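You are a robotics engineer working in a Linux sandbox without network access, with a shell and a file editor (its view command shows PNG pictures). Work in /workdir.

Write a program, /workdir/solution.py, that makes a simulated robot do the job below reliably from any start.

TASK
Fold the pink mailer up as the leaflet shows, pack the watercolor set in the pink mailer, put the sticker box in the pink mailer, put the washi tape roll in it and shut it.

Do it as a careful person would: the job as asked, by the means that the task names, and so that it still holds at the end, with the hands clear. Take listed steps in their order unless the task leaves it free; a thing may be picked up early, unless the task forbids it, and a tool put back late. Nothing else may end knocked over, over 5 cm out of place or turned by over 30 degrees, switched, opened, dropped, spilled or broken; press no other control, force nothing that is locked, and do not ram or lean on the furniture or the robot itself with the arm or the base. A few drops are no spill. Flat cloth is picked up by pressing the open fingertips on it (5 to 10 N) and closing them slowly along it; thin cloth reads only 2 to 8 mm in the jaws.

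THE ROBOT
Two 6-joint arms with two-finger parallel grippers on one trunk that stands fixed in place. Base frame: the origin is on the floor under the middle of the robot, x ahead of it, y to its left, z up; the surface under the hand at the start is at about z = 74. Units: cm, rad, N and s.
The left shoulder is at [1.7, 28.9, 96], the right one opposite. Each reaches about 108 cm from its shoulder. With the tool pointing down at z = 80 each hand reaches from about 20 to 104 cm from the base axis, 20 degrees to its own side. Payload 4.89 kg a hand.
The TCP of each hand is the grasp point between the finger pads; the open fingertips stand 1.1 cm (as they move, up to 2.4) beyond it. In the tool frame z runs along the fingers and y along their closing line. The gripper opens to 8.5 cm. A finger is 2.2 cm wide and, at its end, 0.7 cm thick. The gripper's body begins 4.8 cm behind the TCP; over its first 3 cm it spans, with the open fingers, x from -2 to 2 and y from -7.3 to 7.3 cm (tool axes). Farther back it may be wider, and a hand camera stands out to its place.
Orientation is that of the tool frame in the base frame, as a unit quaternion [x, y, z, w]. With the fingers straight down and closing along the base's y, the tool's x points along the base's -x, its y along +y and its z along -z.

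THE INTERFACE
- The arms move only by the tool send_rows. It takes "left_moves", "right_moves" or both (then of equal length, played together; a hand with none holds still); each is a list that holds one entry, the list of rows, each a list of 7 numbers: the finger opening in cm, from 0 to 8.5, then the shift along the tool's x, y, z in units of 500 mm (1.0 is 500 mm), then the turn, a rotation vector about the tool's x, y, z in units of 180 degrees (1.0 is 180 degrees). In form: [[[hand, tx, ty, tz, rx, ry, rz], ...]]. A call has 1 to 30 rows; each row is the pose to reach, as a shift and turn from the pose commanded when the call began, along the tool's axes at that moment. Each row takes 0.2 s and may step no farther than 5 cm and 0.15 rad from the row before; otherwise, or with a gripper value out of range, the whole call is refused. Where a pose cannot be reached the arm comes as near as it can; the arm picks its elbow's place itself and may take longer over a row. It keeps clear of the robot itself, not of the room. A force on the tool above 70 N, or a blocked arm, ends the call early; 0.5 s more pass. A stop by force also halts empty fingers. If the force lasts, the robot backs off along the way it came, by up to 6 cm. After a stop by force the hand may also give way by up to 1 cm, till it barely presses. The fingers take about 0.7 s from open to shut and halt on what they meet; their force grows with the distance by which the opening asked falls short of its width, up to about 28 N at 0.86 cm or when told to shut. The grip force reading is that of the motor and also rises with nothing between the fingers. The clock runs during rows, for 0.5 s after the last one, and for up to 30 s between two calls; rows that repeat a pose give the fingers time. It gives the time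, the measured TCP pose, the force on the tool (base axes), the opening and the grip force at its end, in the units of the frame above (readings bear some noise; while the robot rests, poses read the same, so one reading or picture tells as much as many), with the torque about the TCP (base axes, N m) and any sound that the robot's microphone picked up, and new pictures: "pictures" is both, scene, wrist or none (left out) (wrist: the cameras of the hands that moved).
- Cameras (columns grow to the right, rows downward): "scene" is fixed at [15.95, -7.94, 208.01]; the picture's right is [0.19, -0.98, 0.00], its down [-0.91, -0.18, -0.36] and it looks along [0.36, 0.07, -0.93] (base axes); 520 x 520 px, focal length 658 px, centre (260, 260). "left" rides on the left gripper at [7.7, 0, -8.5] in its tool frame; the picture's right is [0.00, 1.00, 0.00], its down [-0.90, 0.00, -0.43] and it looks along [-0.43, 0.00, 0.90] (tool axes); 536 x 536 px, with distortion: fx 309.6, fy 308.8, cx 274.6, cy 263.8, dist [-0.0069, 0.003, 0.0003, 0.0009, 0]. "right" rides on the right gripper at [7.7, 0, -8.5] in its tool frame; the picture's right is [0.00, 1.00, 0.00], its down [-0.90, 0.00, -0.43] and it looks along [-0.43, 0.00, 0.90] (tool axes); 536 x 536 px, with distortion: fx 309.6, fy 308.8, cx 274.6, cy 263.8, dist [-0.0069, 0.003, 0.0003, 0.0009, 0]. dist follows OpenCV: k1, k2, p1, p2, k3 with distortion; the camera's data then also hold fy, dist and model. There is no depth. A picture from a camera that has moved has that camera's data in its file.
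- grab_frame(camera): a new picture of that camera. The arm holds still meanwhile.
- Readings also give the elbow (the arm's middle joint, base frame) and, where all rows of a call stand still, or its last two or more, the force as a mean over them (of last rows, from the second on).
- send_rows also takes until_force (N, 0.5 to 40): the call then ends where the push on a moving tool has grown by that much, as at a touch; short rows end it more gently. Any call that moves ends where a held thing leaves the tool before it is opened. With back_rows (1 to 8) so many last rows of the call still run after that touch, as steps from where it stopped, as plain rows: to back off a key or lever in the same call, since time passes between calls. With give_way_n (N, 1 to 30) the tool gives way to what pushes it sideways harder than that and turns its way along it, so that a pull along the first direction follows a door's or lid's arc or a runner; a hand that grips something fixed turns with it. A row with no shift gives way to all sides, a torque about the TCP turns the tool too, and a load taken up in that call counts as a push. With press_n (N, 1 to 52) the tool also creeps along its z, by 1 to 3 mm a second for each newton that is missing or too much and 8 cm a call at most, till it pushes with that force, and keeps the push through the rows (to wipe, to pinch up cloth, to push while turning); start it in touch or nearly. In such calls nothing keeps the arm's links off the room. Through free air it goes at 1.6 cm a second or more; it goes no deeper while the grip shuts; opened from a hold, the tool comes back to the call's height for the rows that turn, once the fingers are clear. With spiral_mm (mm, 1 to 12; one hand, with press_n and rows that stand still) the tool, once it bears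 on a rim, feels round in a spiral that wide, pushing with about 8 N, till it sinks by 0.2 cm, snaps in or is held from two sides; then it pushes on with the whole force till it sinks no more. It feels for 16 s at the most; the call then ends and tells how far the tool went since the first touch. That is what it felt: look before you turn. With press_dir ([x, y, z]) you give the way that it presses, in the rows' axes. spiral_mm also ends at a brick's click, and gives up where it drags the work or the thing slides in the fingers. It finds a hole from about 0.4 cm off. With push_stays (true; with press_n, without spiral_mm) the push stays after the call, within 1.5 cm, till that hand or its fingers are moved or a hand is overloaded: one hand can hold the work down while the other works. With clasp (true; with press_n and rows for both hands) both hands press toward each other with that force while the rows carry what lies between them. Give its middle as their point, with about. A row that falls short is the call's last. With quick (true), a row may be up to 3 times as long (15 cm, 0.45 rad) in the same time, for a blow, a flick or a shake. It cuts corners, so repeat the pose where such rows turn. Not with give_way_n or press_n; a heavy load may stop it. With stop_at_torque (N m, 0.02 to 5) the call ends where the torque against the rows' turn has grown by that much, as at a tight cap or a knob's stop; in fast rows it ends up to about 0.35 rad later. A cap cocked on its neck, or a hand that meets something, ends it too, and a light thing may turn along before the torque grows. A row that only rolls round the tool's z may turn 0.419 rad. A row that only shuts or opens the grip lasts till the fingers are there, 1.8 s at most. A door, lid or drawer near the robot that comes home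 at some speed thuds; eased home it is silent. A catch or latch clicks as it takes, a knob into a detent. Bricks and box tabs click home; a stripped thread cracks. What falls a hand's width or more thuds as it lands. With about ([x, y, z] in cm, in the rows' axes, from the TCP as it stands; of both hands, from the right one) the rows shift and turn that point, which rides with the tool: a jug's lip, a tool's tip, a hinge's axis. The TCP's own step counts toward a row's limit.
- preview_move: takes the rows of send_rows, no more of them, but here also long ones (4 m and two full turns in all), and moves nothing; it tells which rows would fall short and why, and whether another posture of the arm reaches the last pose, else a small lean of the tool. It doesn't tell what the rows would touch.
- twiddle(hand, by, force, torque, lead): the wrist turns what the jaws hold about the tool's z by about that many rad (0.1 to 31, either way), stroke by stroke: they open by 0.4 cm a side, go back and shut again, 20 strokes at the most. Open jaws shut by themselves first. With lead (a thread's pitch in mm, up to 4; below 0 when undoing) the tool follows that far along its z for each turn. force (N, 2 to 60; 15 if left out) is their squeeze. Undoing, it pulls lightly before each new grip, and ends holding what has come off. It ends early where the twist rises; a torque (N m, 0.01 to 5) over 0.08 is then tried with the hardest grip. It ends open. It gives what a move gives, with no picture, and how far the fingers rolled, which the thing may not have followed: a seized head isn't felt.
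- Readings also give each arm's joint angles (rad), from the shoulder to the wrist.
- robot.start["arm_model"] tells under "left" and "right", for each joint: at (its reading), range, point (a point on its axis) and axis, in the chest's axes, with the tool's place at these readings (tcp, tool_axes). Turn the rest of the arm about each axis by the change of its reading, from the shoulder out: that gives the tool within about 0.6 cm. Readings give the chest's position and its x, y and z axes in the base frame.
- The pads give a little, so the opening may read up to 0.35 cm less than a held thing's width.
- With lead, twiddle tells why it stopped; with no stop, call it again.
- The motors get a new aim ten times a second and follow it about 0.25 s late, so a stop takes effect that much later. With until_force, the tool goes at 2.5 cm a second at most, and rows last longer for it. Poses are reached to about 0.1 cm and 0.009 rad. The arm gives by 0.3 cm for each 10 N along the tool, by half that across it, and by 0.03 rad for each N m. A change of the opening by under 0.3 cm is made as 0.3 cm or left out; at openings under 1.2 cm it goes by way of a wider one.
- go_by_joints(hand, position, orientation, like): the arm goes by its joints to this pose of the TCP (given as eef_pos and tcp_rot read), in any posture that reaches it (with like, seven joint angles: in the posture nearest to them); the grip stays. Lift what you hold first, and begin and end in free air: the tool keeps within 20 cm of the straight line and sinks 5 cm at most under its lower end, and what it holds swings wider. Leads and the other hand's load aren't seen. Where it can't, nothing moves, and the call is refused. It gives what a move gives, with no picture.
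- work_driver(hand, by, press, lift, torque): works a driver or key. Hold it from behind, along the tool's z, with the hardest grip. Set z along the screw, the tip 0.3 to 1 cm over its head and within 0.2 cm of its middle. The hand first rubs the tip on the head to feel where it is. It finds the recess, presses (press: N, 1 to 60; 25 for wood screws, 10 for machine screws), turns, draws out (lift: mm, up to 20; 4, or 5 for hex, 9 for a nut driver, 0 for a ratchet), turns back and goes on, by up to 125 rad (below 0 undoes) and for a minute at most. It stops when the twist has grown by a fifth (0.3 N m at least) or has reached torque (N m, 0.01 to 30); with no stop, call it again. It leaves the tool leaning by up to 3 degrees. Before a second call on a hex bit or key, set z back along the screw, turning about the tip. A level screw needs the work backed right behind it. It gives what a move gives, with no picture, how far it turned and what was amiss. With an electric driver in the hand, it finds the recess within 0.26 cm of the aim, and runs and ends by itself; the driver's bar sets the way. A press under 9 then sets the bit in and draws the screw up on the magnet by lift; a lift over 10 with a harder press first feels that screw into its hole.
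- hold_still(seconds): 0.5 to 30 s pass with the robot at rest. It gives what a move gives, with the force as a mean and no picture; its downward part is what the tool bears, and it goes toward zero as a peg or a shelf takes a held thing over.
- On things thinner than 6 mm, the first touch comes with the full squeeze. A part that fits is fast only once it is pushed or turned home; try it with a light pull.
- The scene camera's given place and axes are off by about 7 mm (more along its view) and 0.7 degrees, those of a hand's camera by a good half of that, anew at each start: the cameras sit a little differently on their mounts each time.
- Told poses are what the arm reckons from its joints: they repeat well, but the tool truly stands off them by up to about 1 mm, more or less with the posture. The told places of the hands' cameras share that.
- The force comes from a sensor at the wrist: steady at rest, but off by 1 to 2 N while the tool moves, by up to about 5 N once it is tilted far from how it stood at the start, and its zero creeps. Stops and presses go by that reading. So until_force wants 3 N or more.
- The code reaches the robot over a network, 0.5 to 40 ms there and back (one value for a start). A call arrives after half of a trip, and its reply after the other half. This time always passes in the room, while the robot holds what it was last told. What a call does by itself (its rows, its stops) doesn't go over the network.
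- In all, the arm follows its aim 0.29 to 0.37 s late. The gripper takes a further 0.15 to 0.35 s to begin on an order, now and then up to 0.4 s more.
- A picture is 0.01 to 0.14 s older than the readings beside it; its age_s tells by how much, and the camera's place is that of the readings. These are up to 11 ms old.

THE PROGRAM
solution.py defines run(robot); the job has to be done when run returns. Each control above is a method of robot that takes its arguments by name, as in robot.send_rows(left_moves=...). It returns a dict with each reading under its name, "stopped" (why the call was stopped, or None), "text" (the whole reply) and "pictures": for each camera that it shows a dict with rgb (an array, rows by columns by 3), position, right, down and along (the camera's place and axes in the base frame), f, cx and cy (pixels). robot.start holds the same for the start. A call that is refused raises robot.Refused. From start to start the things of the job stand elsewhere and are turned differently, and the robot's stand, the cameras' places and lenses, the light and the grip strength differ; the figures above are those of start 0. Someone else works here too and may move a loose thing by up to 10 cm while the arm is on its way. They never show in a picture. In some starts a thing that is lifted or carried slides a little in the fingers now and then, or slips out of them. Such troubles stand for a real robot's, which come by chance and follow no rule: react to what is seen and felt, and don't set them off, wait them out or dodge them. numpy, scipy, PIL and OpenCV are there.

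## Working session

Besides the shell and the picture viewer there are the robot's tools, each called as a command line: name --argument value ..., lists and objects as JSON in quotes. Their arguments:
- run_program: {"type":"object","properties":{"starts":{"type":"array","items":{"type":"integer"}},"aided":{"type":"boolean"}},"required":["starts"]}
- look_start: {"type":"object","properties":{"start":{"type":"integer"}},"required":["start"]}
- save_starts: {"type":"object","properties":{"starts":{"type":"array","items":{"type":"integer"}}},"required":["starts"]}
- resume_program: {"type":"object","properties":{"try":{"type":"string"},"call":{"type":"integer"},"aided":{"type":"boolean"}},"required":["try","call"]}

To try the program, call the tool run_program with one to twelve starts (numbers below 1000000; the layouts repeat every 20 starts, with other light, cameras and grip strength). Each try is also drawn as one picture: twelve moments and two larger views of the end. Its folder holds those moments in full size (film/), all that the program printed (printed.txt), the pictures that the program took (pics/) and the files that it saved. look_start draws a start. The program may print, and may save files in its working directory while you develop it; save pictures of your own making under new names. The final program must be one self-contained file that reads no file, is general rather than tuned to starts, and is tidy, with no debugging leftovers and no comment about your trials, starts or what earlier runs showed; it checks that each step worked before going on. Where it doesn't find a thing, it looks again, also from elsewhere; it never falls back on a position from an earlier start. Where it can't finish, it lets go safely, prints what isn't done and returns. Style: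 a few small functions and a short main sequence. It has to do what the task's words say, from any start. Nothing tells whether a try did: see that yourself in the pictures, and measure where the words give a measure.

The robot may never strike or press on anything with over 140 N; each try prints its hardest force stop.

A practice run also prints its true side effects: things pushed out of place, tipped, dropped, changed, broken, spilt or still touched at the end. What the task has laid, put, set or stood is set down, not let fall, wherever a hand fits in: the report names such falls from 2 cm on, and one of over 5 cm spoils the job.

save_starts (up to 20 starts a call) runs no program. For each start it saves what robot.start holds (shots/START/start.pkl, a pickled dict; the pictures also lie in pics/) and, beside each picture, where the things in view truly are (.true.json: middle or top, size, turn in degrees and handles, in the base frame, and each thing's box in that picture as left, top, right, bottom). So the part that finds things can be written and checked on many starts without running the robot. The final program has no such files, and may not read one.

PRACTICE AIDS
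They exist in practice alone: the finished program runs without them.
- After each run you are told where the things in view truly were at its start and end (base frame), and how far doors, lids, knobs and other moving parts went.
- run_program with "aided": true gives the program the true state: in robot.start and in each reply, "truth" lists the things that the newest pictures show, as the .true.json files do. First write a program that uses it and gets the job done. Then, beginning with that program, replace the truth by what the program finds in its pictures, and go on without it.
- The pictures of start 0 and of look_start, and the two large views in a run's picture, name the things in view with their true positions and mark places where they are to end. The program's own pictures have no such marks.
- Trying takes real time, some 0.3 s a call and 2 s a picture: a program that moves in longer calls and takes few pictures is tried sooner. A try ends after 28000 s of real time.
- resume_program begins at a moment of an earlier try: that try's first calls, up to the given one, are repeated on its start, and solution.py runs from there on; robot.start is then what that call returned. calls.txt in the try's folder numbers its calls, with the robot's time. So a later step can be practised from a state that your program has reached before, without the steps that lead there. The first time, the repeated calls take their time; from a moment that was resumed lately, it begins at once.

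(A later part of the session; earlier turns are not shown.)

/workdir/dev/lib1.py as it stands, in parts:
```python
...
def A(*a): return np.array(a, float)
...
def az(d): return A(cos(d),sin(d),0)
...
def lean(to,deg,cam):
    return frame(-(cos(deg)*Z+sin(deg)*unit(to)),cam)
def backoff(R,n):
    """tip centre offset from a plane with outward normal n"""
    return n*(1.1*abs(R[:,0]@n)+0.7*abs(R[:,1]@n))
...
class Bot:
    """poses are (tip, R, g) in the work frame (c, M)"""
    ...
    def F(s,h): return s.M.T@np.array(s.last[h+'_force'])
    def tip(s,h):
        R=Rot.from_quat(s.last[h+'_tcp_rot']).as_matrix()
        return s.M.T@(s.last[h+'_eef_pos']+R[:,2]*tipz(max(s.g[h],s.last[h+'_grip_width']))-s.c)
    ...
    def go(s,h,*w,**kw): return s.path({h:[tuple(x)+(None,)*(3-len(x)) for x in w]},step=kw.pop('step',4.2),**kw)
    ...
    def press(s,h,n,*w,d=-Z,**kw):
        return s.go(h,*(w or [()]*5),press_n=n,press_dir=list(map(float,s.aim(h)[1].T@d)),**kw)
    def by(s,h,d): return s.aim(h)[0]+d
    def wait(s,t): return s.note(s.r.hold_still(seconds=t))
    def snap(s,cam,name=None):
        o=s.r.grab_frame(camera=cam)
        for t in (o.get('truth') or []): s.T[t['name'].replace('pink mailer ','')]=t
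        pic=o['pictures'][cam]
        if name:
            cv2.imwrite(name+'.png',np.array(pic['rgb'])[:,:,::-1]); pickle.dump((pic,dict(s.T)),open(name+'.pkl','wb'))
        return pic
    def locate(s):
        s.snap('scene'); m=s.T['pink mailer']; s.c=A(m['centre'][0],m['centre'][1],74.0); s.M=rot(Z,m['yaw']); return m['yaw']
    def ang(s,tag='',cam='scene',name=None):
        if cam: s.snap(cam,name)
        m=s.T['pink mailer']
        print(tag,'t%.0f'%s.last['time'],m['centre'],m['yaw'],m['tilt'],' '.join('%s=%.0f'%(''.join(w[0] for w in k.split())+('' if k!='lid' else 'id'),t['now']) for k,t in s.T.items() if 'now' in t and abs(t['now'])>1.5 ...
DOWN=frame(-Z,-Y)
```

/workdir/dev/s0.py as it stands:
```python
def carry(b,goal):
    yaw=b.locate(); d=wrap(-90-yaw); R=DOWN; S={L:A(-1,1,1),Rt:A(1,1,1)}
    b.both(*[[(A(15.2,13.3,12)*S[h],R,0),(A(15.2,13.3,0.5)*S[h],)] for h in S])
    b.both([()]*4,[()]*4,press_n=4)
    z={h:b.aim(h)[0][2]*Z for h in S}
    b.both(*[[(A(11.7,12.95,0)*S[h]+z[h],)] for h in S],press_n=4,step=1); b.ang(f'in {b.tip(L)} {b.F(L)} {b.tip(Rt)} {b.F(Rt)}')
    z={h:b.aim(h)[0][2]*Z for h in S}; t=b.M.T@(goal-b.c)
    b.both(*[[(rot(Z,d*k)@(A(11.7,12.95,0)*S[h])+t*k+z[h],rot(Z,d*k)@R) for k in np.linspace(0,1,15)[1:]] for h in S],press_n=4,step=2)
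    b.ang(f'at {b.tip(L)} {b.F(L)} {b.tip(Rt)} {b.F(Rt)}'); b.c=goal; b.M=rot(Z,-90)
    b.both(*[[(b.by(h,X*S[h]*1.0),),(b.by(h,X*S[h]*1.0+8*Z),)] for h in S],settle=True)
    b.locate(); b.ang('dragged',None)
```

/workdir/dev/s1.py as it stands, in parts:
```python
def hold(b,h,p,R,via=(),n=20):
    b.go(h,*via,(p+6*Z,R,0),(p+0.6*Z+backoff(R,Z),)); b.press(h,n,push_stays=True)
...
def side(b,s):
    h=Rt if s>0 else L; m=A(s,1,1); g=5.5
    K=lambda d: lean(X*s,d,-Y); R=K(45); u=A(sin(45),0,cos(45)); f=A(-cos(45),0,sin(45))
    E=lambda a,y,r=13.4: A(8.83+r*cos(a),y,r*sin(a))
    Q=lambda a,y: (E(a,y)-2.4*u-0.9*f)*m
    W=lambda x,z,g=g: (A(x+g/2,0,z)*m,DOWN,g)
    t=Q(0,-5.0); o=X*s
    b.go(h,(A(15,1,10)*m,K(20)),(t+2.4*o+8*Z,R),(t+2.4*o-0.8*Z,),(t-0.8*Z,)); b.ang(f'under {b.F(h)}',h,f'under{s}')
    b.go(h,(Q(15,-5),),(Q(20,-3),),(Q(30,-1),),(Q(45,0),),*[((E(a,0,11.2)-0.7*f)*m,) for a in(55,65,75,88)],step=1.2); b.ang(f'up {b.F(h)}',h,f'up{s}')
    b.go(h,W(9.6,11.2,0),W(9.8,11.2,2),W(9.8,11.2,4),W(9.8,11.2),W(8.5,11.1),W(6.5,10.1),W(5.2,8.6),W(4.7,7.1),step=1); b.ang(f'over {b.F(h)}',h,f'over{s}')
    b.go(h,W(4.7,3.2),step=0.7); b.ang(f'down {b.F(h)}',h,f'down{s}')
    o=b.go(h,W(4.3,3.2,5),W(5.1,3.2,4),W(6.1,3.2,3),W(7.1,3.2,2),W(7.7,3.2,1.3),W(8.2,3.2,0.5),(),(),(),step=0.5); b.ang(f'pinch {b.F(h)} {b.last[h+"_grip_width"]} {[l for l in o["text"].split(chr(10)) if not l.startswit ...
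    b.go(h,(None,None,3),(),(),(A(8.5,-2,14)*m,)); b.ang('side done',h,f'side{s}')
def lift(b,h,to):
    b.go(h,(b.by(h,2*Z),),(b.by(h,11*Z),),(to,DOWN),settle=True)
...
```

resume_program --try "028_start4" --call 95 --aided true

```text
start 4: the program ran to its end; ended at 217 s after 16 calls; force stops 0; side effects: fm box is still touched; picture: runs/030_start4/film.png
truly, at the start (base frame, cm): pink mailer middle [57.0, -1.8, 74.1], turned -63.0 degrees; watercolor set middle [68.1, 25.9, 74.8], turned -90.0 degrees; pink mailer inside top [57.3, -1.6, 74.3], turned -63.0 degrees; sticker box middle [48.5, -35.1, 74.8], turned 113.0 degrees; washi tape roll middle [47.4, -25.3, 74.8], turned 26.0 degrees; yellow painting t-shirt middle [64.7, -58.0, 76.2], its own corners (two of the hem, then the upper outer ends) [[59.6, -60.3, 74.3], [65.1, -57.4, 74.2], [67.9, -64.2, 74.1], [60.3, -46.5, 74.1]], the middle of its top edge [69.2, -54.5, 74.2], 22% lying open; pink mailer left back ear middle [59.8, 12.0, 74.1], turned to 0.0 degrees (shut 90.0, open 0.0); pink mailer left wall top middle [49.9, 12.2, 74.1], turned to 0.0 degrees (shut 90.0, open 0.0); pink mailer left outer wall middle [51.5, 9.0, 74.1], turned to -0.0 degrees (shut 90.0, open 0.0); pink mailer left inner wall middle [48.3, 15.4, 74.1], turned to 0.0 degrees (shut 90.0, open 0.0); pink mailer left lid wing middle [68.1, 15.2, 74.1], turned to 0.0 degrees (shut 90.0, open 0.0); pink mailer back wall middle [64.9, 2.3, 74.1], turned to -0.0 degrees (shut 90.0, open 0.0); pink mailer lid middle [72.7, 6.2, 74.1], turned to -0.0 degrees (shut 90.0, open 0.0); pink mailer left front ear middle [44.2, 4.1, 74.1], turned to -0.0 degrees (shut 90.0, open 0.0); pink mailer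 right inner wall middle [65.7, -18.9, 74.1], turned to 0.0 degrees (shut 90.0, open 0.0); pink mailer tuck flap middle [80.2, 10.0, 74.1], turned to -0.0 degrees (shut 90.0, open 0.0)
truly, at the end (base frame, cm): pink mailer middle [41.8, 0.2, 74.1], turned -89.0 degrees; watercolor set middle [68.1, 25.9, 74.8], turned -90.0 degrees; pink mailer inside top [42.2, 0.2, 74.3], turned -89.0 degrees; sticker box middle [48.5, -35.1, 74.8], turned 113.0 degrees; washi tape roll middle [46.7, -25.8, 74.8], turned 37.0 degrees; pink mailer left inner wall middle [41.7, 10.0, 81.0], turned to 64.8 degrees (shut 90.0, open 0.0); pink mailer right front ear middle [38.6, -8.2, 77.4], turned to 92.6 degrees (shut 90.0, open 0.0); pink mailer right back ear middle [45.6, -8.2, 77.6], turned to 90.3 degrees (shut 90.0, open 0.0); pink mailer left wall top middle [41.7, 13.1, 79.6], turned to 43.3 degrees (shut 90.0, open 0.0); pink mailer front wall middle [36.0, 0.2, 77.4], turned to 86.9 degrees (shut 90.0, open 0.0); pink mailer back wall middle [48.0, 0.3, 77.4], turned to 82.0 degrees (shut 90.0, open 0.0); pink mailer left lid wing middle [50.3, 10.5, 85.7], turned to -0.1 degrees (shut 90.0, open 0.0); pink mailer left back ear middle [45.3, 8.9, 77.6], turned to 87.3 degrees (shut 90.0, open 0.0); pink mailer left outer wall middle [41.7, 11.1, 76.7], turned to 51.6 degrees (shut 90.0, open 0.0); pink mailer left front ear middle [38.4, 8.7, 77.4], turned to 89.4 degrees (shut 90.0, open 0.0); pink mailer right outer wall middle [42.0, -11.9, 74.2], turned to 0.0 degrees (shut 90.0, open 0.0)
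truly, parts that move: pink mailer left back ear turns from 90 (shut) to 0 (open) degrees: 0 at the start, 0 to 90.4 on the way, 87.3 at the end; pink mailer left wall top turns from 90 (shut) to 0 (open) degrees: 0 at the start, 0 to 69.4 on the way, 43.3 at the end; pink mailer left outer wall turns from 90 (shut) to 0 (open) degrees: -0 at the start, -0 to 90.3 on the way, 51.6 at the end; pink mailer left inner wall turns from 90 (shut) to 0 (open) degrees: 0 at the start, 0 to 109.8 on the way, 64.8 at the end; pink mailer left lid wing turns from 90 (shut) to 0 (open) degrees: 0 at the start, -0.1 to 0 on the way, -0.1 at the end; pink mailer back wall turns from 90 (shut) to 0 (open) degrees: -0 at the start, -0 to 82.5 on the way, 82 at the end; pink mailer lid turns from 90 (shut) to 0 (open) degrees: -0 at the start, -0 to -0 on the way, -0 at the end; pink mailer left front ear turns from 90 (shut) to 0 (open) degrees: -0 at the start, -0 to 89.9 on the way, 89.4 at the end
seat10 [-8.25, 0.03, 6.93] [-1.4  0.1  8.3] [] t183 [41.8, 0.2, 74.1] -89.0 0 rfe=93 rbe=90 fw=87 bw=82 lwt=69 liw=109 low=90 lfe=90 lbe=90
seat20 [-8.24, 0.03, 6.91] [-2.8 -2.8 21.2] [] t186 [41.8, 0.2, 74.1] -89.0 0 rfe=93 rbe=90 fw=87 bw=82 lwt=69 liw=109 low=90 lfe=90 lbe=90
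seat30 [-8.16, 0.05, 6.91] [-3.3 -4.6 29.3] [] t188 [41.8, 0.2, 74.1] -89.0 0 rfe=93 rbe=90 fw=87 bw=82 lwt=69 liw=110 low=90 lfe=90 lbe=90
seat45 [-8.16, 0.06, 6.9] [-3.3 -6.3 44. ] [] t191 [41.8, 0.2, 74.1] -89.0 0 rfe=93 rbe=90 fw=87 bw=82 lwt=69 liw=110 low=90 lfe=90 lbe=90
['stopped', 'text', 'time', 'left_eef_pos', 'left_tcp_rot', 'left_force', 'left_mean force', 'left_moment', 'left_grip_width', 'left_grasp_force', 'left_joint angles', 'left_elbow', 'right_eef_pos', 'right_tcp_rot', 'right_force', 'right_mean force', 'right_still pressing with', 'right_moment', 'right_grip_width', 'right_grasp_force', 'right_joint angles', 'right_elbow', "left joints allow a turn about the tool's z of", 'chest position', 'chest axes', 'truth', 'pictures']
seated t193 [41.8, 0.2, 74.1] -89.0 0 rfe=93 rbe=90 fw=87 bw=82 lwt=69 liw=109 low=90 lfe=90 lbe=90
look t196 [41.8, 0.2, 74.1] -89.0 0 rfe=93 rbe=90 fw=87 bw=82 lwt=69 liw=109 low=90 lfe=90 lbe=90
later t216 [41.8, 0.2, 74.1] -89.0 0 rfe=93 rbe=90 fw=87 bw=82 lwt=43 liw=65 low=52 lfe=89 lbe=87
```

```bash
cd /workdir
python3 -c "
import cv2
im=cv2.imread('runs/030_start4/look.png'); print(im.shape)
cv2.imwrite('v/m.png',cv2.resize(im,None,fx=2,fy=2,interpolation=cv2.INTER_CUBIC))"
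```

```text
(536, 536, 3)
```

View /workdir/v/m.png

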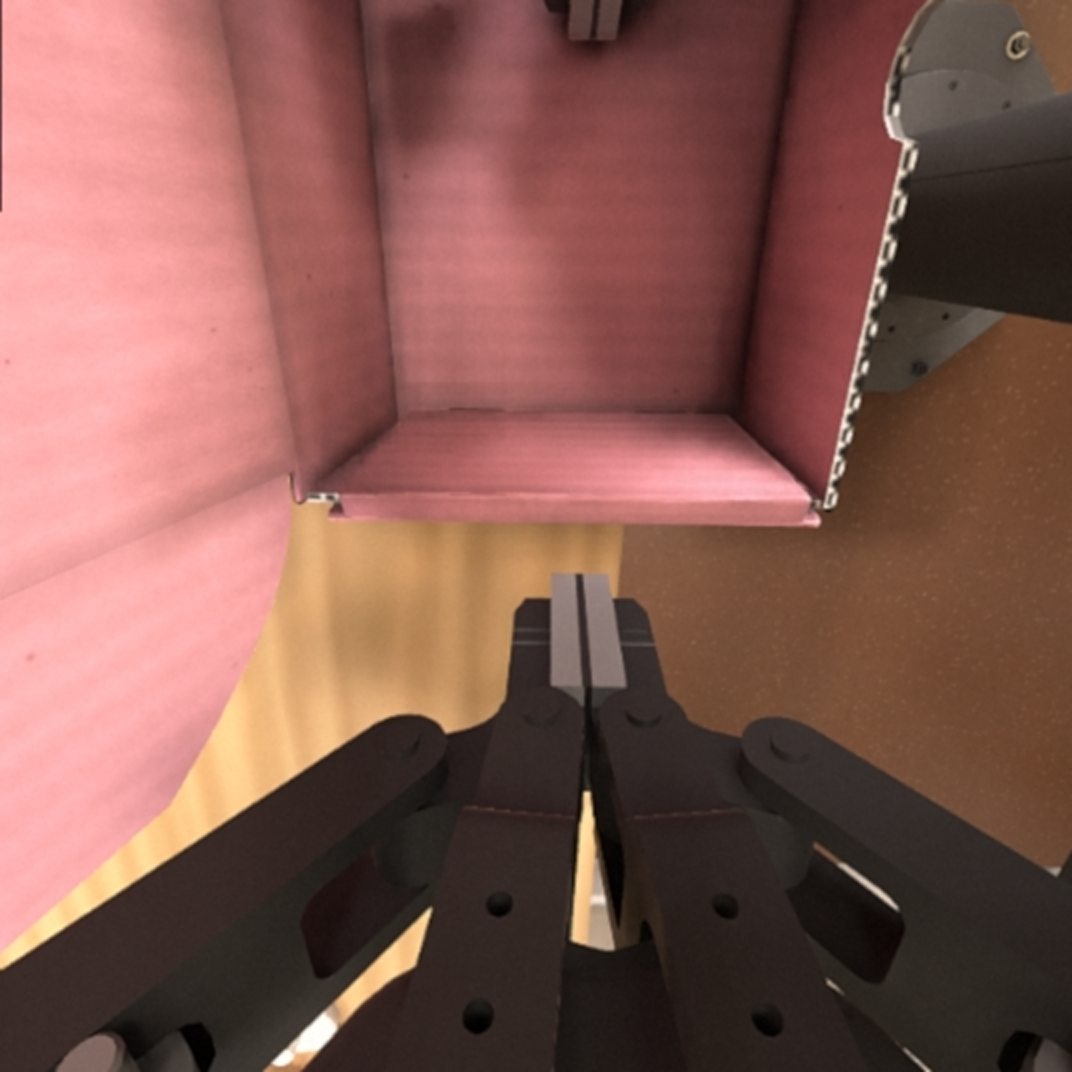

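```bash
cd /workdir/dev; cat > e6.py <<'E'
def heard(o): return [l[:150] for l in o["text"].split(chr(10)) if not l.startswith(("left","right","time","chest"))][:3]
def fine(b): return ' '.join('%.1f'%b.T[k]['now'] for k in ('left outer wall','left wall top','left inner wall','back wall','front wall') if k in b.T)
def run(robot):
    b=Bot(robot); b.locate(); h=L; m=A(-1,1,1); R=lean(-X,30,-X)
    b.go(h,(A(10,0,12)*m,R,0),(A(8.5,0,7.8)*m,))
    o=b.press(h,15,*[()]*8,push_stays=True); b.ang(f'seat {b.tip(h)} {b.F(h)} {heard(o)}',Rt); print(fine(b))
    b.go(Rt,(b.by(Rt,1.5*Z),),(A(-5.5,-0.4,1.5),),settle=True)
    o=b.go(Rt,(A(-8,-0.4,1.5),),step=0.2,until_force=10); b.ang(f'out {b.tip(Rt)} {b.F(Rt)} {b.tip(L)} {heard(o)}'); print(fine(b))
    b.go(Rt,(A(0,-0.4,1.5),),(A(6,0,12),),(A(17,3,10),),settle=True); b.ang('away',Rt); print(fine(b))
    R=lean(az(30),65,az(-60))
    b.go(Rt,(A(17,11,4),R),(A(5,10,3.5),))
    o=b.go(Rt,(A(5,5.65,3.5)+backoff(R,Y),),(),(),step=0.5); b.ang(f'rb {b.F(Rt)} {b.tip(L)} {heard(o)}'); print(fine(b))
    b.go(Rt,(A(5,10,3.5),),(A(17,11,4),),(A(20,3,12),DOWN))
    b.go(h,(A(10,0,10)*m,),(A(12,-2,15)*m,),settle=True); b.ang('seated',L); print(fine(b))
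    b.wait(30); b.ang('later')
E
./mk lib1.py e6.py
```

```text
(no output)
```

resume_program --try "028_start4" --call 95 --aided true

```text
start 4: the program ran to its end; ended at 232 s after 17 calls; force stops 1, the hardest at 70 N; side effects: none; picture: runs/031_start4/film.png
truly, at the start (base frame, cm): pink mailer middle [57.0, -1.8, 74.1], turned -63.0 degrees; watercolor set middle [68.1, 25.9, 74.8], turned -90.0 degrees; pink mailer inside top [57.3, -1.6, 74.3], turned -63.0 degrees; sticker box middle [48.5, -35.1, 74.8], turned 113.0 degrees; washi tape roll middle [47.4, -25.3, 74.8], turned 26.0 degrees; yellow painting t-shirt middle [64.7, -58.0, 76.2], its own corners (two of the hem, then the upper outer ends) [[59.6, -60.3, 74.3], [65.1, -57.4, 74.2], [67.9, -64.2, 74.1], [60.3, -46.5, 74.1]], the middle of its top edge [69.2, -54.5, 74.2], 22% lying open; pink mailer left back ear middle [59.8, 12.0, 74.1], turned to 0.0 degrees (shut 90.0, open 0.0); pink mailer left wall top middle [49.9, 12.2, 74.1], turned to 0.0 degrees (shut 90.0, open 0.0); pink mailer left outer wall middle [51.5, 9.0, 74.1], turned to -0.0 degrees (shut 90.0, open 0.0); pink mailer left inner wall middle [48.3, 15.4, 74.1], turned to 0.0 degrees (shut 90.0, open 0.0); pink mailer left lid wing middle [68.1, 15.2, 74.1], turned to 0.0 degrees (shut 90.0, open 0.0); pink mailer back wall middle [64.9, 2.3, 74.1], turned to -0.0 degrees (shut 90.0, open 0.0); pink mailer lid middle [72.7, 6.2, 74.1], turned to -0.0 degrees (shut 90.0, open 0.0); pink mailer left front ear middle [44.2, 4.1, 74.1], turned to -0.0 degrees (shut 90.0, open 0.0); pink mailer right inner wall middle [65.7, -18.9, 74.1], turned to 0.0 degrees (shut 90.0, open 0.0); pink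 mailer tuck flap middle [80.2, 10.0, 74.1], turned to -0.0 degrees (shut 90.0, open 0.0)
truly, at the end (base frame, cm): pink mailer middle [41.5, 0.2, 74.1], turned -91.0 degrees; watercolor set middle [68.1, 25.9, 74.8], turned -90.0 degrees; pink mailer inside top [41.9, 0.2, 74.3], turned -91.0 degrees; sticker box middle [48.5, -35.1, 74.8], turned 113.0 degrees; washi tape roll middle [46.7, -25.8, 74.8], turned 37.0 degrees; pink mailer left inner wall middle [41.7, 10.0, 81.0], turned to 63.8 degrees (shut 90.0, open 0.0); pink mailer right lid wing middle [50.0, -10.1, 85.7], turned to 0.0 degrees (shut 90.0, open 0.0); pink mailer left wall top middle [41.8, 13.0, 79.6], turned to 44.2 degrees (shut 90.0, open 0.0); pink mailer left lid wing middle [50.4, 10.1, 85.7], turned to -0.1 degrees (shut 90.0, open 0.0); pink mailer right inner wall middle [41.2, -19.0, 74.2], turned to -0.0 degrees (shut 90.0, open 0.0); pink mailer left front ear middle [38.4, 8.6, 77.4], turned to 92.7 degrees (shut 90.0, open 0.0); pink mailer left outer wall middle [41.7, 11.0, 76.7], turned to 51.6 degrees (shut 90.0, open 0.0); pink mailer right wall top middle [41.2, -15.5, 74.2], turned to -0.0 degrees (shut 90.0, open 0.0); pink mailer left back ear middle [45.3, 8.5, 77.6], turned to 91.4 degrees (shut 90.0, open 0.0); pink mailer right back ear middle [45.0, -8.4, 77.6], turned to 90.3 degrees (shut 90.0, open 0.0); pink mailer right outer wall middle [41.3, -11.9, 74.2], turned to 0.0 degrees (shut 90.0, open 0.0)
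truly, parts that move: pink mailer left back ear turns from 90 (shut) to 0 (open) degrees: 0 at the start, 0 to 91.4 on the way, 91.4 at the end; pink mailer left wall top turns from 90 (shut) to 0 (open) degrees: 0 at the start, 0 to 69.3 on the way, 44.2 at the end; pink mailer left outer wall turns from 90 (shut) to 0 (open) degrees: -0 at the start, -0 to 90.4 on the way, 51.6 at the end; pink mailer left inner wall turns from 90 (shut) to 0 (open) degrees: 0 at the start, 0 to 109.5 on the way, 63.8 at the end; pink mailer left lid wing turns from 90 (shut) to 0 (open) degrees: 0 at the start, -0.1 to 0 on the way, -0.1 at the end; pink mailer back wall turns from 90 (shut) to 0 (open) degrees: -0 at the start, -0 to 84.2 on the way, 82 at the end; pink mailer lid turns from 90 (shut) to 0 (open) degrees: -0 at the start, -14.2 to -0 on the way, -14.2 at the end; pink mailer left front ear turns from 90 (shut) to 0 (open) degrees: -0 at the start, -0 to 92.7 on the way, 92.7 at the end
seat [-8.5 -0.   6.9] [-2.9 -3.  14.8] [] t185 [41.8, 0.2, 74.1] -89.0 0 rfe=93 rbe=90 fw=87 bw=82 lwt=62 liw=64 low=90 lfe=90 lbe=90
90.4 61.5 63.9 82.0 86.9
stopped: stopped in row 5 (right hand): the force on the tool passed its limit at 70 N (the readings are from after the stop); the commanded pose is 
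out [-3.5 -0.4  0.7] [-1.2 -0.2  1.7] [-8.9  0.1  7.1] ['stops so far: 1, the hardest at 70 N', "stopped in row 5 (right hand): the force on the tool changed by as much as was asked; the commanded pose now lies on the row's line, as far along as t"] t188 [41.8, 0.5, 74.1] -90.0 0 rfe=92 rbe=90 fw=87 bw=81 lwt=60 liw=68 low=87 lfe=93 lbe=91 lid=-14
87.4 60.0 67.6 81.4 86.9
away t191 [41.8, 0.5, 74.1] -90.0 0 rfe=92 rbe=90 fw=87 bw=81 lwt=56 liw=64 low=88 lfe=93 lbe=91 lid=-14
87.7 56.3 63.9 81.4 86.9
rb [-0.9 -0.4 -0.8] [-8.9  0.1  7.1] ['stops so far: 1, the hardest at 70 N'] t197 [41.5, 0.4, 74.1] -91.0 0 rfe=92 rbe=90 fw=87 bw=84 lwt=56 liw=64 low=87 lfe=93 lbe=91 lid=-14
86.9 55.8 63.9 84.2 86.9
seated t202 [41.5, 0.2, 74.1] -91.0 0 rfe=92 rbe=90 fw=87 bw=82 lwt=44 liw=64 low=52 lfe=93 lbe=91 lid=-14
51.6 44.2 63.8 82.0 86.9
later t232 [41.5, 0.2, 74.1] -91.0 0 rfe=92 rbe=90 fw=87 bw=82 lwt=44 liw=64 low=52 lfe=93 lbe=91 lid=-14
```

```bash
cd /workdir/dev; cat > e6.py <<'E'
def heard(o): return [l[:100] for l in o["text"].split(chr(10)) if not l.startswith(("left","right","time","chest"))][:3]
def fine(b,t,o,cam=L,name=None):
    b.snap(cam,name); b.snap(Rt); print(t,'t%.0f'%b.last['time'],b.tip(L),b.F(L),b.last['left_grip_width'],heard(o),' '.join('%.1f'%b.T[k]['now'] for k in ('left outer wall','left wall top','left inner wall','back wall','front wall') if k in b.T))
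def run(robot):
    b=Bot(robot); b.locate(); h=L; m=A(-1,1,1); R=lean(-Y,30,-Y); b.g[L]=0.5
    o=b.go(h,(A(8.4,0,3.2)*m,None,1.4),(),(A(8.4,2.3,2.6)*m,R),step=1); fine(b,'lean',o)
    o=b.press(h,15,*[()]*12); fine(b,'p15',o,name='p15')
    o=b.press(h,30,*[()]*8); fine(b,'p30',o)
    o=b.press(h,30,*[(None,None,0.5)]*8,push_stays=True); fine(b,'shut',o,name='shut')
    b.go(Rt,(b.by(Rt,1.5*Z),),(A(7,0,12),),(A(17,3,10),),settle=True)
    R=lean(az(30),65,az(-60))
    b.go(Rt,(A(17,11,4),R),(A(5,10,3.5),))
    o=b.go(Rt,(A(5,5.65,3.5)+backoff(R,Y),),(),(),step=0.5); fine(b,f'rb {b.F(Rt)}',o,'scene')
    b.go(Rt,(A(5,10,3.5),),(A(17,11,4),),(A(20,3,12),DOWN))
    o=b.go(h,(None,None,3),(),(),(A(8.5,-2,14)*m,DOWN),settle=True); fine(b,'up',o,name='up')
    b.wait(30); b.ang('later')
E
./mk lib1.py e6.py
```

```text
(no output)
```

resume_program --try "028_start4" --call 92 --aided true

```text
start 4: the program ran to its end; ended at 233 s after 24 calls; force stops 0; side effects: none; picture: runs/032_start4/film.png
truly, at the start (base frame, cm): pink mailer middle [57.0, -1.8, 74.1], turned -63.0 degrees; watercolor set middle [68.1, 25.9, 74.8], turned -90.0 degrees; pink mailer inside top [57.3, -1.6, 74.3], turned -63.0 degrees; sticker box middle [48.5, -35.1, 74.8], turned 113.0 degrees; washi tape roll middle [47.4, -25.3, 74.8], turned 26.0 degrees; yellow painting t-shirt middle [64.7, -58.0, 76.2], its own corners (two of the hem, then the upper outer ends) [[59.6, -60.3, 74.3], [65.1, -57.4, 74.2], [67.9, -64.2, 74.1], [60.3, -46.5, 74.1]], the middle of its top edge [69.2, -54.5, 74.2], 22% lying open; pink mailer left back ear middle [59.8, 12.0, 74.1], turned to 0.0 degrees (shut 90.0, open 0.0); pink mailer left wall top middle [49.9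, 12.2, 74.1], turned to 0.0 degrees (shut 90.0, open 0.0); pink mailer left outer wall middle [51.5, 9.0, 74.1], turned to -0.0 degrees (shut 90.0, open 0.0); pink mailer left inner wall middle [48.3, 15.4, 74.1], turned to 0.0 degrees (shut 90.0, open 0.0); pink mailer left lid wing middle [68.1, 15.2, 74.1], turned to 0.0 degrees (shut 90.0, open 0.0); pink mailer back wall middle [64.9, 2.3, 74.1], turned to -0.0 degrees (shut 90.0, open 0.0); pink mailer lid middle [72.7, 6.2, 74.1], turned to -0.0 degrees (shut 90.0, open 0.0); pink mailer left front ear middle [44.2, 4.1, 74.1], turned to -0.0 degrees (shut 90.0, open 0.0); pink mailer right inner wall middle [65.7, -18.9, 74.1], turned to 0.0 degrees (shut 90.0, open 0.0); pink mailer tuck flap middle [80.2, 10.0, 74.1], turned to -0.0 degrees (shut 90.0, open 0.0)
truly, at the end (base frame, cm): pink mailer middle [41.8, 0.0, 74.1], turned -90.0 degrees; watercolor set middle [68.1, 25.9, 74.8], turned -90.0 degrees; pink mailer inside top [42.2, 0.0, 74.3], turned -90.0 degrees; sticker box middle [48.5, -35.1, 74.8], turned 113.0 degrees; washi tape roll middle [46.7, -25.8, 74.8], turned 37.0 degrees; pink mailer left wall top middle [41.7, 8.5, 80.7], turned to 90.2 degrees (shut 90.0, open 0.0); pink mailer left lid wing middle [49.1, 10.2, 85.9], turned to -0.1 degrees (shut 90.0, open 0.0); pink mailer right lid wing middle [49.2, -10.0, 85.9], turned to 0.0 degrees (shut 90.0, open 0.0); pink mailer left front ear middle [38.5, 8.5, 77.3], turned to 89.5 degrees (shut 90.0, open 0.0); pink mailer left inner wall middle [41.7, 8.2, 77.5], turned to 89.2 degrees (shut 90.0, open 0.0); pink mailer left outer wall middle [41.7, 8.9, 77.4], turned to 89.6 degrees (shut 90.0, open 0.0); pink mailer lid middle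 [49.2, 0.1, 85.9], turned to -14.3 degrees (shut 90.0, open 0.0); pink mailer right inner wall middle [41.8, -19.2, 74.2], turned to -0.0 degrees (shut 90.0, open 0.0); pink mailer front wall middle [36.0, 0.0, 77.4], turned to 88.0 degrees (shut 90.0, open 0.0); pink mailer right wall top middle [41.8, -15.7, 74.2], turned to -0.0 degrees (shut 90.0, open 0.0); pink mailer tuck flap middle [51.5, 0.1, 94.0], turned to 1.0 degrees (shut 90.0, open 0.0)
truly, parts that move: pink mailer left back ear turns from 90 (shut) to 0 (open) degrees: 0 at the start, -20.1 to 159.1 on the way, 89.5 at the end; pink mailer left wall top turns from 90 (shut) to 0 (open) degrees: 0 at the start, 0 to 90.2 on the way, 90.2 at the end; pink mailer left outer wall turns from 90 (shut) to 0 (open) degrees: -0 at the start, -0 to 90.4 on the way, 89.6 at the end; pink mailer left inner wall turns from 90 (shut) to 0 (open) degrees: 0 at the start, 0 to 110.1 on the way, 89.2 at the end; pink mailer left lid wing turns from 90 (shut) to 0 (open) degrees: 0 at the start, -0.1 to 0 on the way, -0.1 at the end; pink mailer back wall turns from 90 (shut) to 0 (open) degrees: -0 at the start, -1 to 143.7 on the way, 87.6 at the end; pink mailer lid turns from 90 (shut) to 0 (open) degrees: -0 at the start, -31.7 to 7 on the way, -14.3 at the end; pink mailer left front ear turns from 90 (shut) to 0 (open) degrees: -0 at the start, -27.9 to 160.3 on the way, 89.5 at the end
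lean t178 [-8.3  2.3  2.6] [ 1.2 -2.4  0.3] 1.48 [] 89.4 72.0 101.6 82.2 86.9
p15 t181 [-8.2  2.3  1.3] [ 3.7 -1.8 14.4] 1.56 [] 89.5 71.7 102.3 82.2 86.9
p30 t183 [-8.2  2.3  1.2] [-1.3 -3.2 31.9] 1.56 [] 89.5 71.8 102.2 82.2 86.9
shut t186 [-8.4  2.3  1.1] [-4.7  2.8 29.9] 1.09 [] 89.9 69.4 109.3 82.3 86.9
rb [-0.8  1.1 -0.5] t195 [-8.2  2.3  1. ] [-0.7 -1.5 29.4] 1.0 ['heard: click, click'] 89.7 80.9 99.4 87.4 87.2
up t202 [-8.4 -2.3 12.7] [ 0.1 -0.1 -0.5] 2.96 [] 89.6 90.2 89.2 87.6 88.0
later t232 [41.8, 0.0, 74.1] -90.0 0 lwt=90 liw=89 low=90 lfe=90 lbe=90 rfe=93 rbe=90 fw=88 bw=88 lid=-14
```

```bash
cd /workdir
cd dev; python3 - <<'E'
import re
s=open('s1.py').read()
a=s.index("    o=b.go(h,W(4.3,3.2,5)"); e=s.index("def lift")
s=s[:a]+'''    o=b.go(h,W(4.3,3.2,5),W(5.1,3.2,4),W(6.1,3.2,3),W(7.1,3.2,2),W(7.65,3.2,1.4),step=0.5); b.ang(f'pinch {b.F(h)} {o.get("heard")}',h)
    o=b.go(h,(A(8.4,2.3,2.0)*m,lean(-Y,30,-Y)),step=1); b.ang(f'lean {b.F(h)} {o.get("heard")}',h)
    o=b.press(h,20,*[()]*6); b.ang(f'palm {b.F(h)} {o.get("heard")}',h)
    o=b.press(h,20,*[(None,None,0.5)]*6,push_stays=True); b.ang(f'shut {b.F(h)} {o.get("heard")}',h)
def unpinch(b,s):
    h=Rt if s>0 else L; m=A(s,1,1)
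    b.go(h,(None,None,3),(),(),(A(8.5,-2,14)*m,DOWN),settle=True); b.ang('side done',h,f'side{s}')
'''+s[e:]
open('s1.py','w').write(s)
s=open('s2.py').read()
s=s[s.index('PHI=70'):s.index('def run')]+'''def run(robot):
    b=Bot(robot); b.locate()
    hold(b,L,A(-2.5,-0.4,0),lean(-X,22,-X),via=[(A(-7,-1,14),lean(-X,22,-X),0)],n=30); b.ang(f'hold {b.tip(L)} {b.F(L)}'); b.go(Rt,(None,None,0)); side(b,1)
'''
open('s2.py','w').write(s)
E
./mk lib1.py s0.py s1.py s2.py; tail -3 ../runs/032_start4/calls.txt
```

```text
114 201.9 s grab_frame
115 232.5 s hold_still
116 232.5 s grab_frame
```

resume_program --try "032_start4" --call 114 --aided true

```text
start 4: the program ran to its end; ended at 232 s after 21 calls; force stops 0; side effects: fm box is still touched; fm box right side is still touched; fm box right roll is still touched; fm box right inner is still touched; picture: runs/033_start4/film.png
truly, at the start (base frame, cm): pink mailer middle [57.0, -1.8, 74.1], turned -63.0 degrees; watercolor set middle [68.1, 25.9, 74.8], turned -90.0 degrees; pink mailer inside top [57.3, -1.6, 74.3], turned -63.0 degrees; sticker box middle [48.5, -35.1, 74.8], turned 113.0 degrees; washi tape roll middle [47.4, -25.3, 74.8], turned 26.0 degrees; yellow painting t-shirt middle [64.7, -58.0, 76.2], its own corners (two of the hem, then the upper outer ends) [[59.6, -60.3, 74.3], [65.1, -57.4, 74.2], [67.9, -64.2, 74.1], [60.3, -46.5, 74.1]], the middle of its top edge [69.2, -54.5, 74.2], 22% lying open; pink mailer left back ear middle [59.8, 12.0, 74.1], turned to 0.0 degrees (shut 90.0, open 0.0); pink mailer left wall top middle [49.9, 12.2, 74.1], turned to 0.0 degrees (shut 90.0, open 0.0); pink mailer left outer wall middle [51.5, 9.0, 74.1], turned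 to -0.0 degrees (shut 90.0, open 0.0); pink mailer left inner wall middle [48.3, 15.4, 74.1], turned to 0.0 degrees (shut 90.0, open 0.0); pink mailer left lid wing middle [68.1, 15.2, 74.1], turned to 0.0 degrees (shut 90.0, open 0.0); pink mailer back wall middle [64.9, 2.3, 74.1], turned to -0.0 degrees (shut 90.0, open 0.0); pink mailer lid middle [72.7, 6.2, 74.1], turned to -0.0 degrees (shut 90.0, open 0.0); pink mailer left front ear middle [44.2, 4.1, 74.1], turned to -0.0 degrees (shut 90.0, open 0.0); pink mailer right inner wall middle [65.7, -18.9, 74.1], turned to 0.0 degrees (shut 90.0, open 0.0); pink mailer tuck flap middle [80.2, 10.0, 74.1], turned to -0.0 degrees (shut 90.0, open 0.0)
truly, at the end (base frame, cm): pink mailer middle [42.2, 0.1, 74.1], turned -87.0 degrees; watercolor set middle [68.1, 25.9, 74.8], turned -90.0 degrees; pink mailer inside top [42.6, 0.1, 74.3], turned -87.0 degrees; sticker box middle [48.5, -35.1, 74.8], turned 113.0 degrees; washi tape roll middle [46.7, -25.8, 74.8], turned 37.0 degrees; pink mailer right outer wall middle [42.7, -8.8, 77.4], turned to 89.9 degrees (shut 90.0, open 0.0); pink mailer right inner wall middle [42.7, -8.1, 77.6], turned to 107.2 degrees (shut 90.0, open 0.0); pink mailer right front ear middle [39.4, -8.6, 77.4], turned to 89.5 degrees (shut 90.0, open 0.0); pink mailer right wall top middle [42.7, -8.4, 80.8], turned to 73.0 degrees (shut 90.0, open 0.0); pink mailer left inner wall middle [41.7, 8.2, 77.5], turned to 89.2 degrees (shut 90.0, open 0.0); pink mailer left outer wall middle [41.7, 8.9, 77.4], turned to 89.6 degrees (shut 90.0, open 0.0); pink mailer left front ear middle [38.5, 8.4, 77.4], turned to 89.5 degrees (shut 90.0, open 0.0); pink mailer left wall top middle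 [41.7, 8.6, 80.7], turned to 90.2 degrees (shut 90.0, open 0.0); pink mailer front wall middle [36.4, -0.3, 77.4], turned to 87.8 degrees (shut 90.0, open 0.0); pink mailer back wall middle [48.0, 0.4, 77.4], turned to 87.7 degrees (shut 90.0, open 0.0); pink mailer right lid wing middle [50.2, -9.6, 85.9], turned to 0.0 degrees (shut 90.0, open 0.0)
truly, parts that move: pink mailer left back ear turns from 90 (shut) to 0 (open) degrees: 0 at the start, 0 to 89.9 on the way, 89.5 at the end; pink mailer left wall top turns from 90 (shut) to 0 (open) degrees: 0 at the start, 0 to 90.2 on the way, 90.2 at the end; pink mailer left outer wall turns from 90 (shut) to 0 (open) degrees: -0 at the start, -0 to 90.3 on the way, 89.6 at the end; pink mailer left inner wall turns from 90 (shut) to 0 (open) degrees: 0 at the start, 0 to 110.1 on the way, 89.2 at the end; pink mailer left lid wing turns from 90 (shut) to 0 (open) degrees: 0 at the start, -0.1 to 0 on the way, -0.1 at the end; pink mailer back wall turns from 90 (shut) to 0 (open) degrees: -0 at the start, -0 to 88 on the way, 87.7 at the end; pink mailer lid turns from 90 (shut) to 0 (open) degrees: -0 at the start, -14.3 to -0 on the way, -14.3 at the end; pink mailer left front ear turns from 90 (shut) to 0 (open) degrees: -0 at the start, -0 to 89.8 on the way, 89.5 at the end
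hold [-2.5 -0.4  0.6] [-2.4 -5.4 30.9] t208 [41.8, 0.0, 74.1] -90.0 0 lwt=90 lfe=90 liw=89 low=90 lid=-14 fw=88 bw=88 rfe=92 rbe=90
under [ 0.4 -0.   0.3] t211 [41.8, 0.0, 74.1] -90.0 0 lwt=90 lfe=90 liw=89 low=90 lid=-14 fw=88 bw=88 rfe=92 rbe=90
up [ 1.5  0.1 -0.1] t216 [42.0, 0.1, 74.1] -88.0 0 lwt=90 lfe=90 liw=89 low=90 lid=-14 riw=6 fw=88 rwt=6 bw=88 rfe=92 rbe=90 row=83
over [0.4 0.1 2.2] t221 [42.0, 0.1, 74.1] -88.0 0 lwt=90 lfe=90 liw=89 low=90 lid=-14 riw=12 fw=88 rwt=76 bw=88 rfe=92 rbe=90 row=90
down [-1.1 -0.5  2.2] t223 [42.0, 0.1, 74.1] -88.0 0 lwt=90 lfe=90 liw=89 low=90 lid=-14 riw=36 fw=88 rwt=99 bw=88 rfe=92 rbe=90 row=90
pinch [-5.1 -1.7  1.5] None t226 [42.0, 0.1, 74.1] -88.0 0 lwt=90 lfe=90 liw=89 low=90 lid=-14 riw=85 fw=88 rwt=83 bw=88 rfe=89 rbe=89 row=89
stopped: stopped in row 4 (right hand): the held thing left the tool; the commanded pose is now the measured one
lean [0.7 0.7 0.7] None t228 [42.2, 0.1, 74.1] -87.0 0 lwt=90 lfe=90 liw=89 low=90 lid=-14 riw=103 fw=88 rwt=71 bw=88 rfe=90 rbe=90 row=90
palm [-0.2 -1.7 12.9] None t230 [42.2, 0.1, 74.1] -87.0 0 lwt=90 lfe=90 liw=89 low=90 lid=-14 riw=105 fw=88 rwt=70 bw=88 rfe=90 rbe=90 row=90
shut [ 7.3 -1.4 20.7] None t232 [42.2, 0.1, 74.1] -87.0 0 lwt=90 lfe=90 liw=89 low=90 lid=-14 riw=107 fw=88 rwt=73 bw=88 rfe=90 rbe=90 row=90
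```

```bash
cd /workdir/dev; cat > e6.py <<'E'
def fine(b,t,o,cam=Rt,name=None):
    b.snap(cam,name); print(t,'t%.0f'%b.last['time'],b.tip(Rt),b.F(Rt),b.last['right_grip_width'],o.get('heard'),' '.join('%.1f'%b.T[k]['now'] for k in ('right outer wall','right wall top','right inner wall','back wall','front wall') if k in b.T))
def run(robot):
    b=Bot(robot); b.locate(); h=Rt; b.g[h]=0.5
    for n in (25,25,40):
        o=b.press(h,n,*[(None,None,1.5)]*6); fine(b,'loose',o)
        if o.get('heard'): break
        o=b.press(h,n,*[(None,None,0.5)]*6); fine(b,'shut',o)
        if o.get('heard'): break
    unpinch(b,1)
E
./mk lib1.py s1.py e6.py; tail -3 ../runs/033_start4/calls.txt
```

```text
133 229.7 s grab_frame
134 231.9 s send_rows
135 231.9 s grab_frame
```

resume_program --try "033_start4" --call 135 --aided true

```text
start 4: the program ran to its end; ended at 239 s after 5 calls; force stops 0; side effects: fm box is still touched; picture: runs/034_start4/film.png
truly, at the start (base frame, cm): pink mailer middle [57.0, -1.8, 74.1], turned -63.0 degrees; watercolor set middle [68.1, 25.9, 74.8], turned -90.0 degrees; pink mailer inside top [57.3, -1.6, 74.3], turned -63.0 degrees; sticker box middle [48.5, -35.1, 74.8], turned 113.0 degrees; washi tape roll middle [47.4, -25.3, 74.8], turned 26.0 degrees; yellow painting t-shirt middle [64.7, -58.0, 76.2], its own corners (two of the hem, then the upper outer ends) [[59.6, -60.3, 74.3], [65.1, -57.4, 74.2], [67.9, -64.2, 74.1], [60.3, -46.5, 74.1]], the middle of its top edge [69.2, -54.5, 74.2], 22% lying open; pink mailer left back ear middle [59.8, 12.0, 74.1], turned to 0.0 degrees (shut 90.0, open 0.0); pink mailer left wall top middle [49.9, 12.2, 74.1], turned to 0.0 degrees (shut 90.0,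 open 0.0); pink mailer left outer wall middle [51.5, 9.0, 74.1], turned to -0.0 degrees (shut 90.0, open 0.0); pink mailer left inner wall middle [48.3, 15.4, 74.1], turned to 0.0 degrees (shut 90.0, open 0.0); pink mailer left lid wing middle [68.1, 15.2, 74.1], turned to 0.0 degrees (shut 90.0, open 0.0); pink mailer back wall middle [64.9, 2.3, 74.1], turned to -0.0 degrees (shut 90.0, open 0.0); pink mailer lid middle [72.7, 6.2, 74.1], turned to -0.0 degrees (shut 90.0, open 0.0); pink mailer left front ear middle [44.2, 4.1, 74.1], turned to -0.0 degrees (shut 90.0, open 0.0); pink mailer right inner wall middle [65.7, -18.9, 74.1], turned to 0.0 degrees (shut 90.0, open 0.0); pink mailer tuck flap middle [80.2, 10.0, 74.1], turned to -0.0 degrees (shut 90.0, open 0.0)
truly, at the end (base frame, cm): pink mailer middle [42.2, 0.1, 74.1], turned -87.0 degrees; watercolor set middle [68.1, 25.9, 74.8], turned -90.0 degrees; pink mailer inside top [42.6, 0.1, 74.3], turned -87.0 degrees; sticker box middle [48.5, -35.1, 74.8], turned 113.0 degrees; washi tape roll middle [46.7, -25.8, 74.8], turned 37.0 degrees; pink mailer left inner wall middle [41.7, 8.2, 77.5], turned to 89.2 degrees (shut 90.0, open 0.0); pink mailer left outer wall middle [41.7, 8.9, 77.4], turned to 89.6 degrees (shut 90.0, open 0.0); pink mailer left front ear middle [38.6, 8.4, 77.3], turned to 89.5 degrees (shut 90.0, open 0.0); pink mailer front wall middle [36.5, -0.3, 77.4], turned to 89.3 degrees (shut 90.0, open 0.0); pink mailer left wall top middle [41.7, 8.6, 80.7], turned to 90.1 degrees (shut 90.0, open 0.0); pink mailer back wall middle [47.9, 0.4, 77.4], turned to 89.2 degrees (shut 90.0, open 0.0); pink mailer right wall top middle [42.7, -8.4, 80.7], turned to 90.4 degrees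 (shut 90.0, open 0.0); pink mailer right lid wing middle [49.9, -9.6, 86.0], turned to 0.0 degrees (shut 90.0, open 0.0); pink mailer right inner wall middle [42.7, -8.1, 77.4], turned to 89.0 degrees (shut 90.0, open 0.0); pink mailer right front ear middle [39.5, -8.6, 77.3], turned to 89.5 degrees (shut 90.0, open 0.0); pink mailer right outer wall middle [42.7, -8.8, 77.4], turned to 89.6 degrees (shut 90.0, open 0.0)
truly, parts that move: pink mailer left back ear turns from 90 (shut) to 0 (open) degrees: 0 at the start, 0 to 0 on the way, 0 at the end; pink mailer left wall top turns from 90 (shut) to 0 (open) degrees: 0 at the start, 0 to 90.2 on the way, 90.1 at the end; pink mailer left outer wall turns from 90 (shut) to 0 (open) degrees: -0 at the start, -0 to 89.6 on the way, 89.6 at the end; pink mailer left inner wall turns from 90 (shut) to 0 (open) degrees: 0 at the start, 0 to 89.2 on the way, 89.2 at the end; pink mailer left lid wing turns from 90 (shut) to 0 (open) degrees: 0 at the start, -0.1 to 0 on the way, -0.1 at the end; pink mailer back wall turns from 90 (shut) to 0 (open) degrees: -0 at the start, -0 to 89.2 on the way, 89.2 at the end; pink mailer lid turns from 90 (shut) to 0 (open) degrees: -0 at the start, -14.3 to -0 on the way, -14.3 at the end; pink mailer left front ear turns from 90 (shut) to 0 (open) degrees: -0 at the start, -0 to 89.5 on the way, 89.5 at the end
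loose t234 [8.4 1.2 1. ] [ 4.6 -2.4 24.8] 1.48 click, click 90.4 90.6 89.7 88.5 88.6
side done t239 [42.2, 0.1, 74.1] -87.0 0 row=90 riw=89 rbe=90 rfe=90 rwt=90 liw=89 low=90 lfe=90 lwt=90 fw=89 bw=89
```

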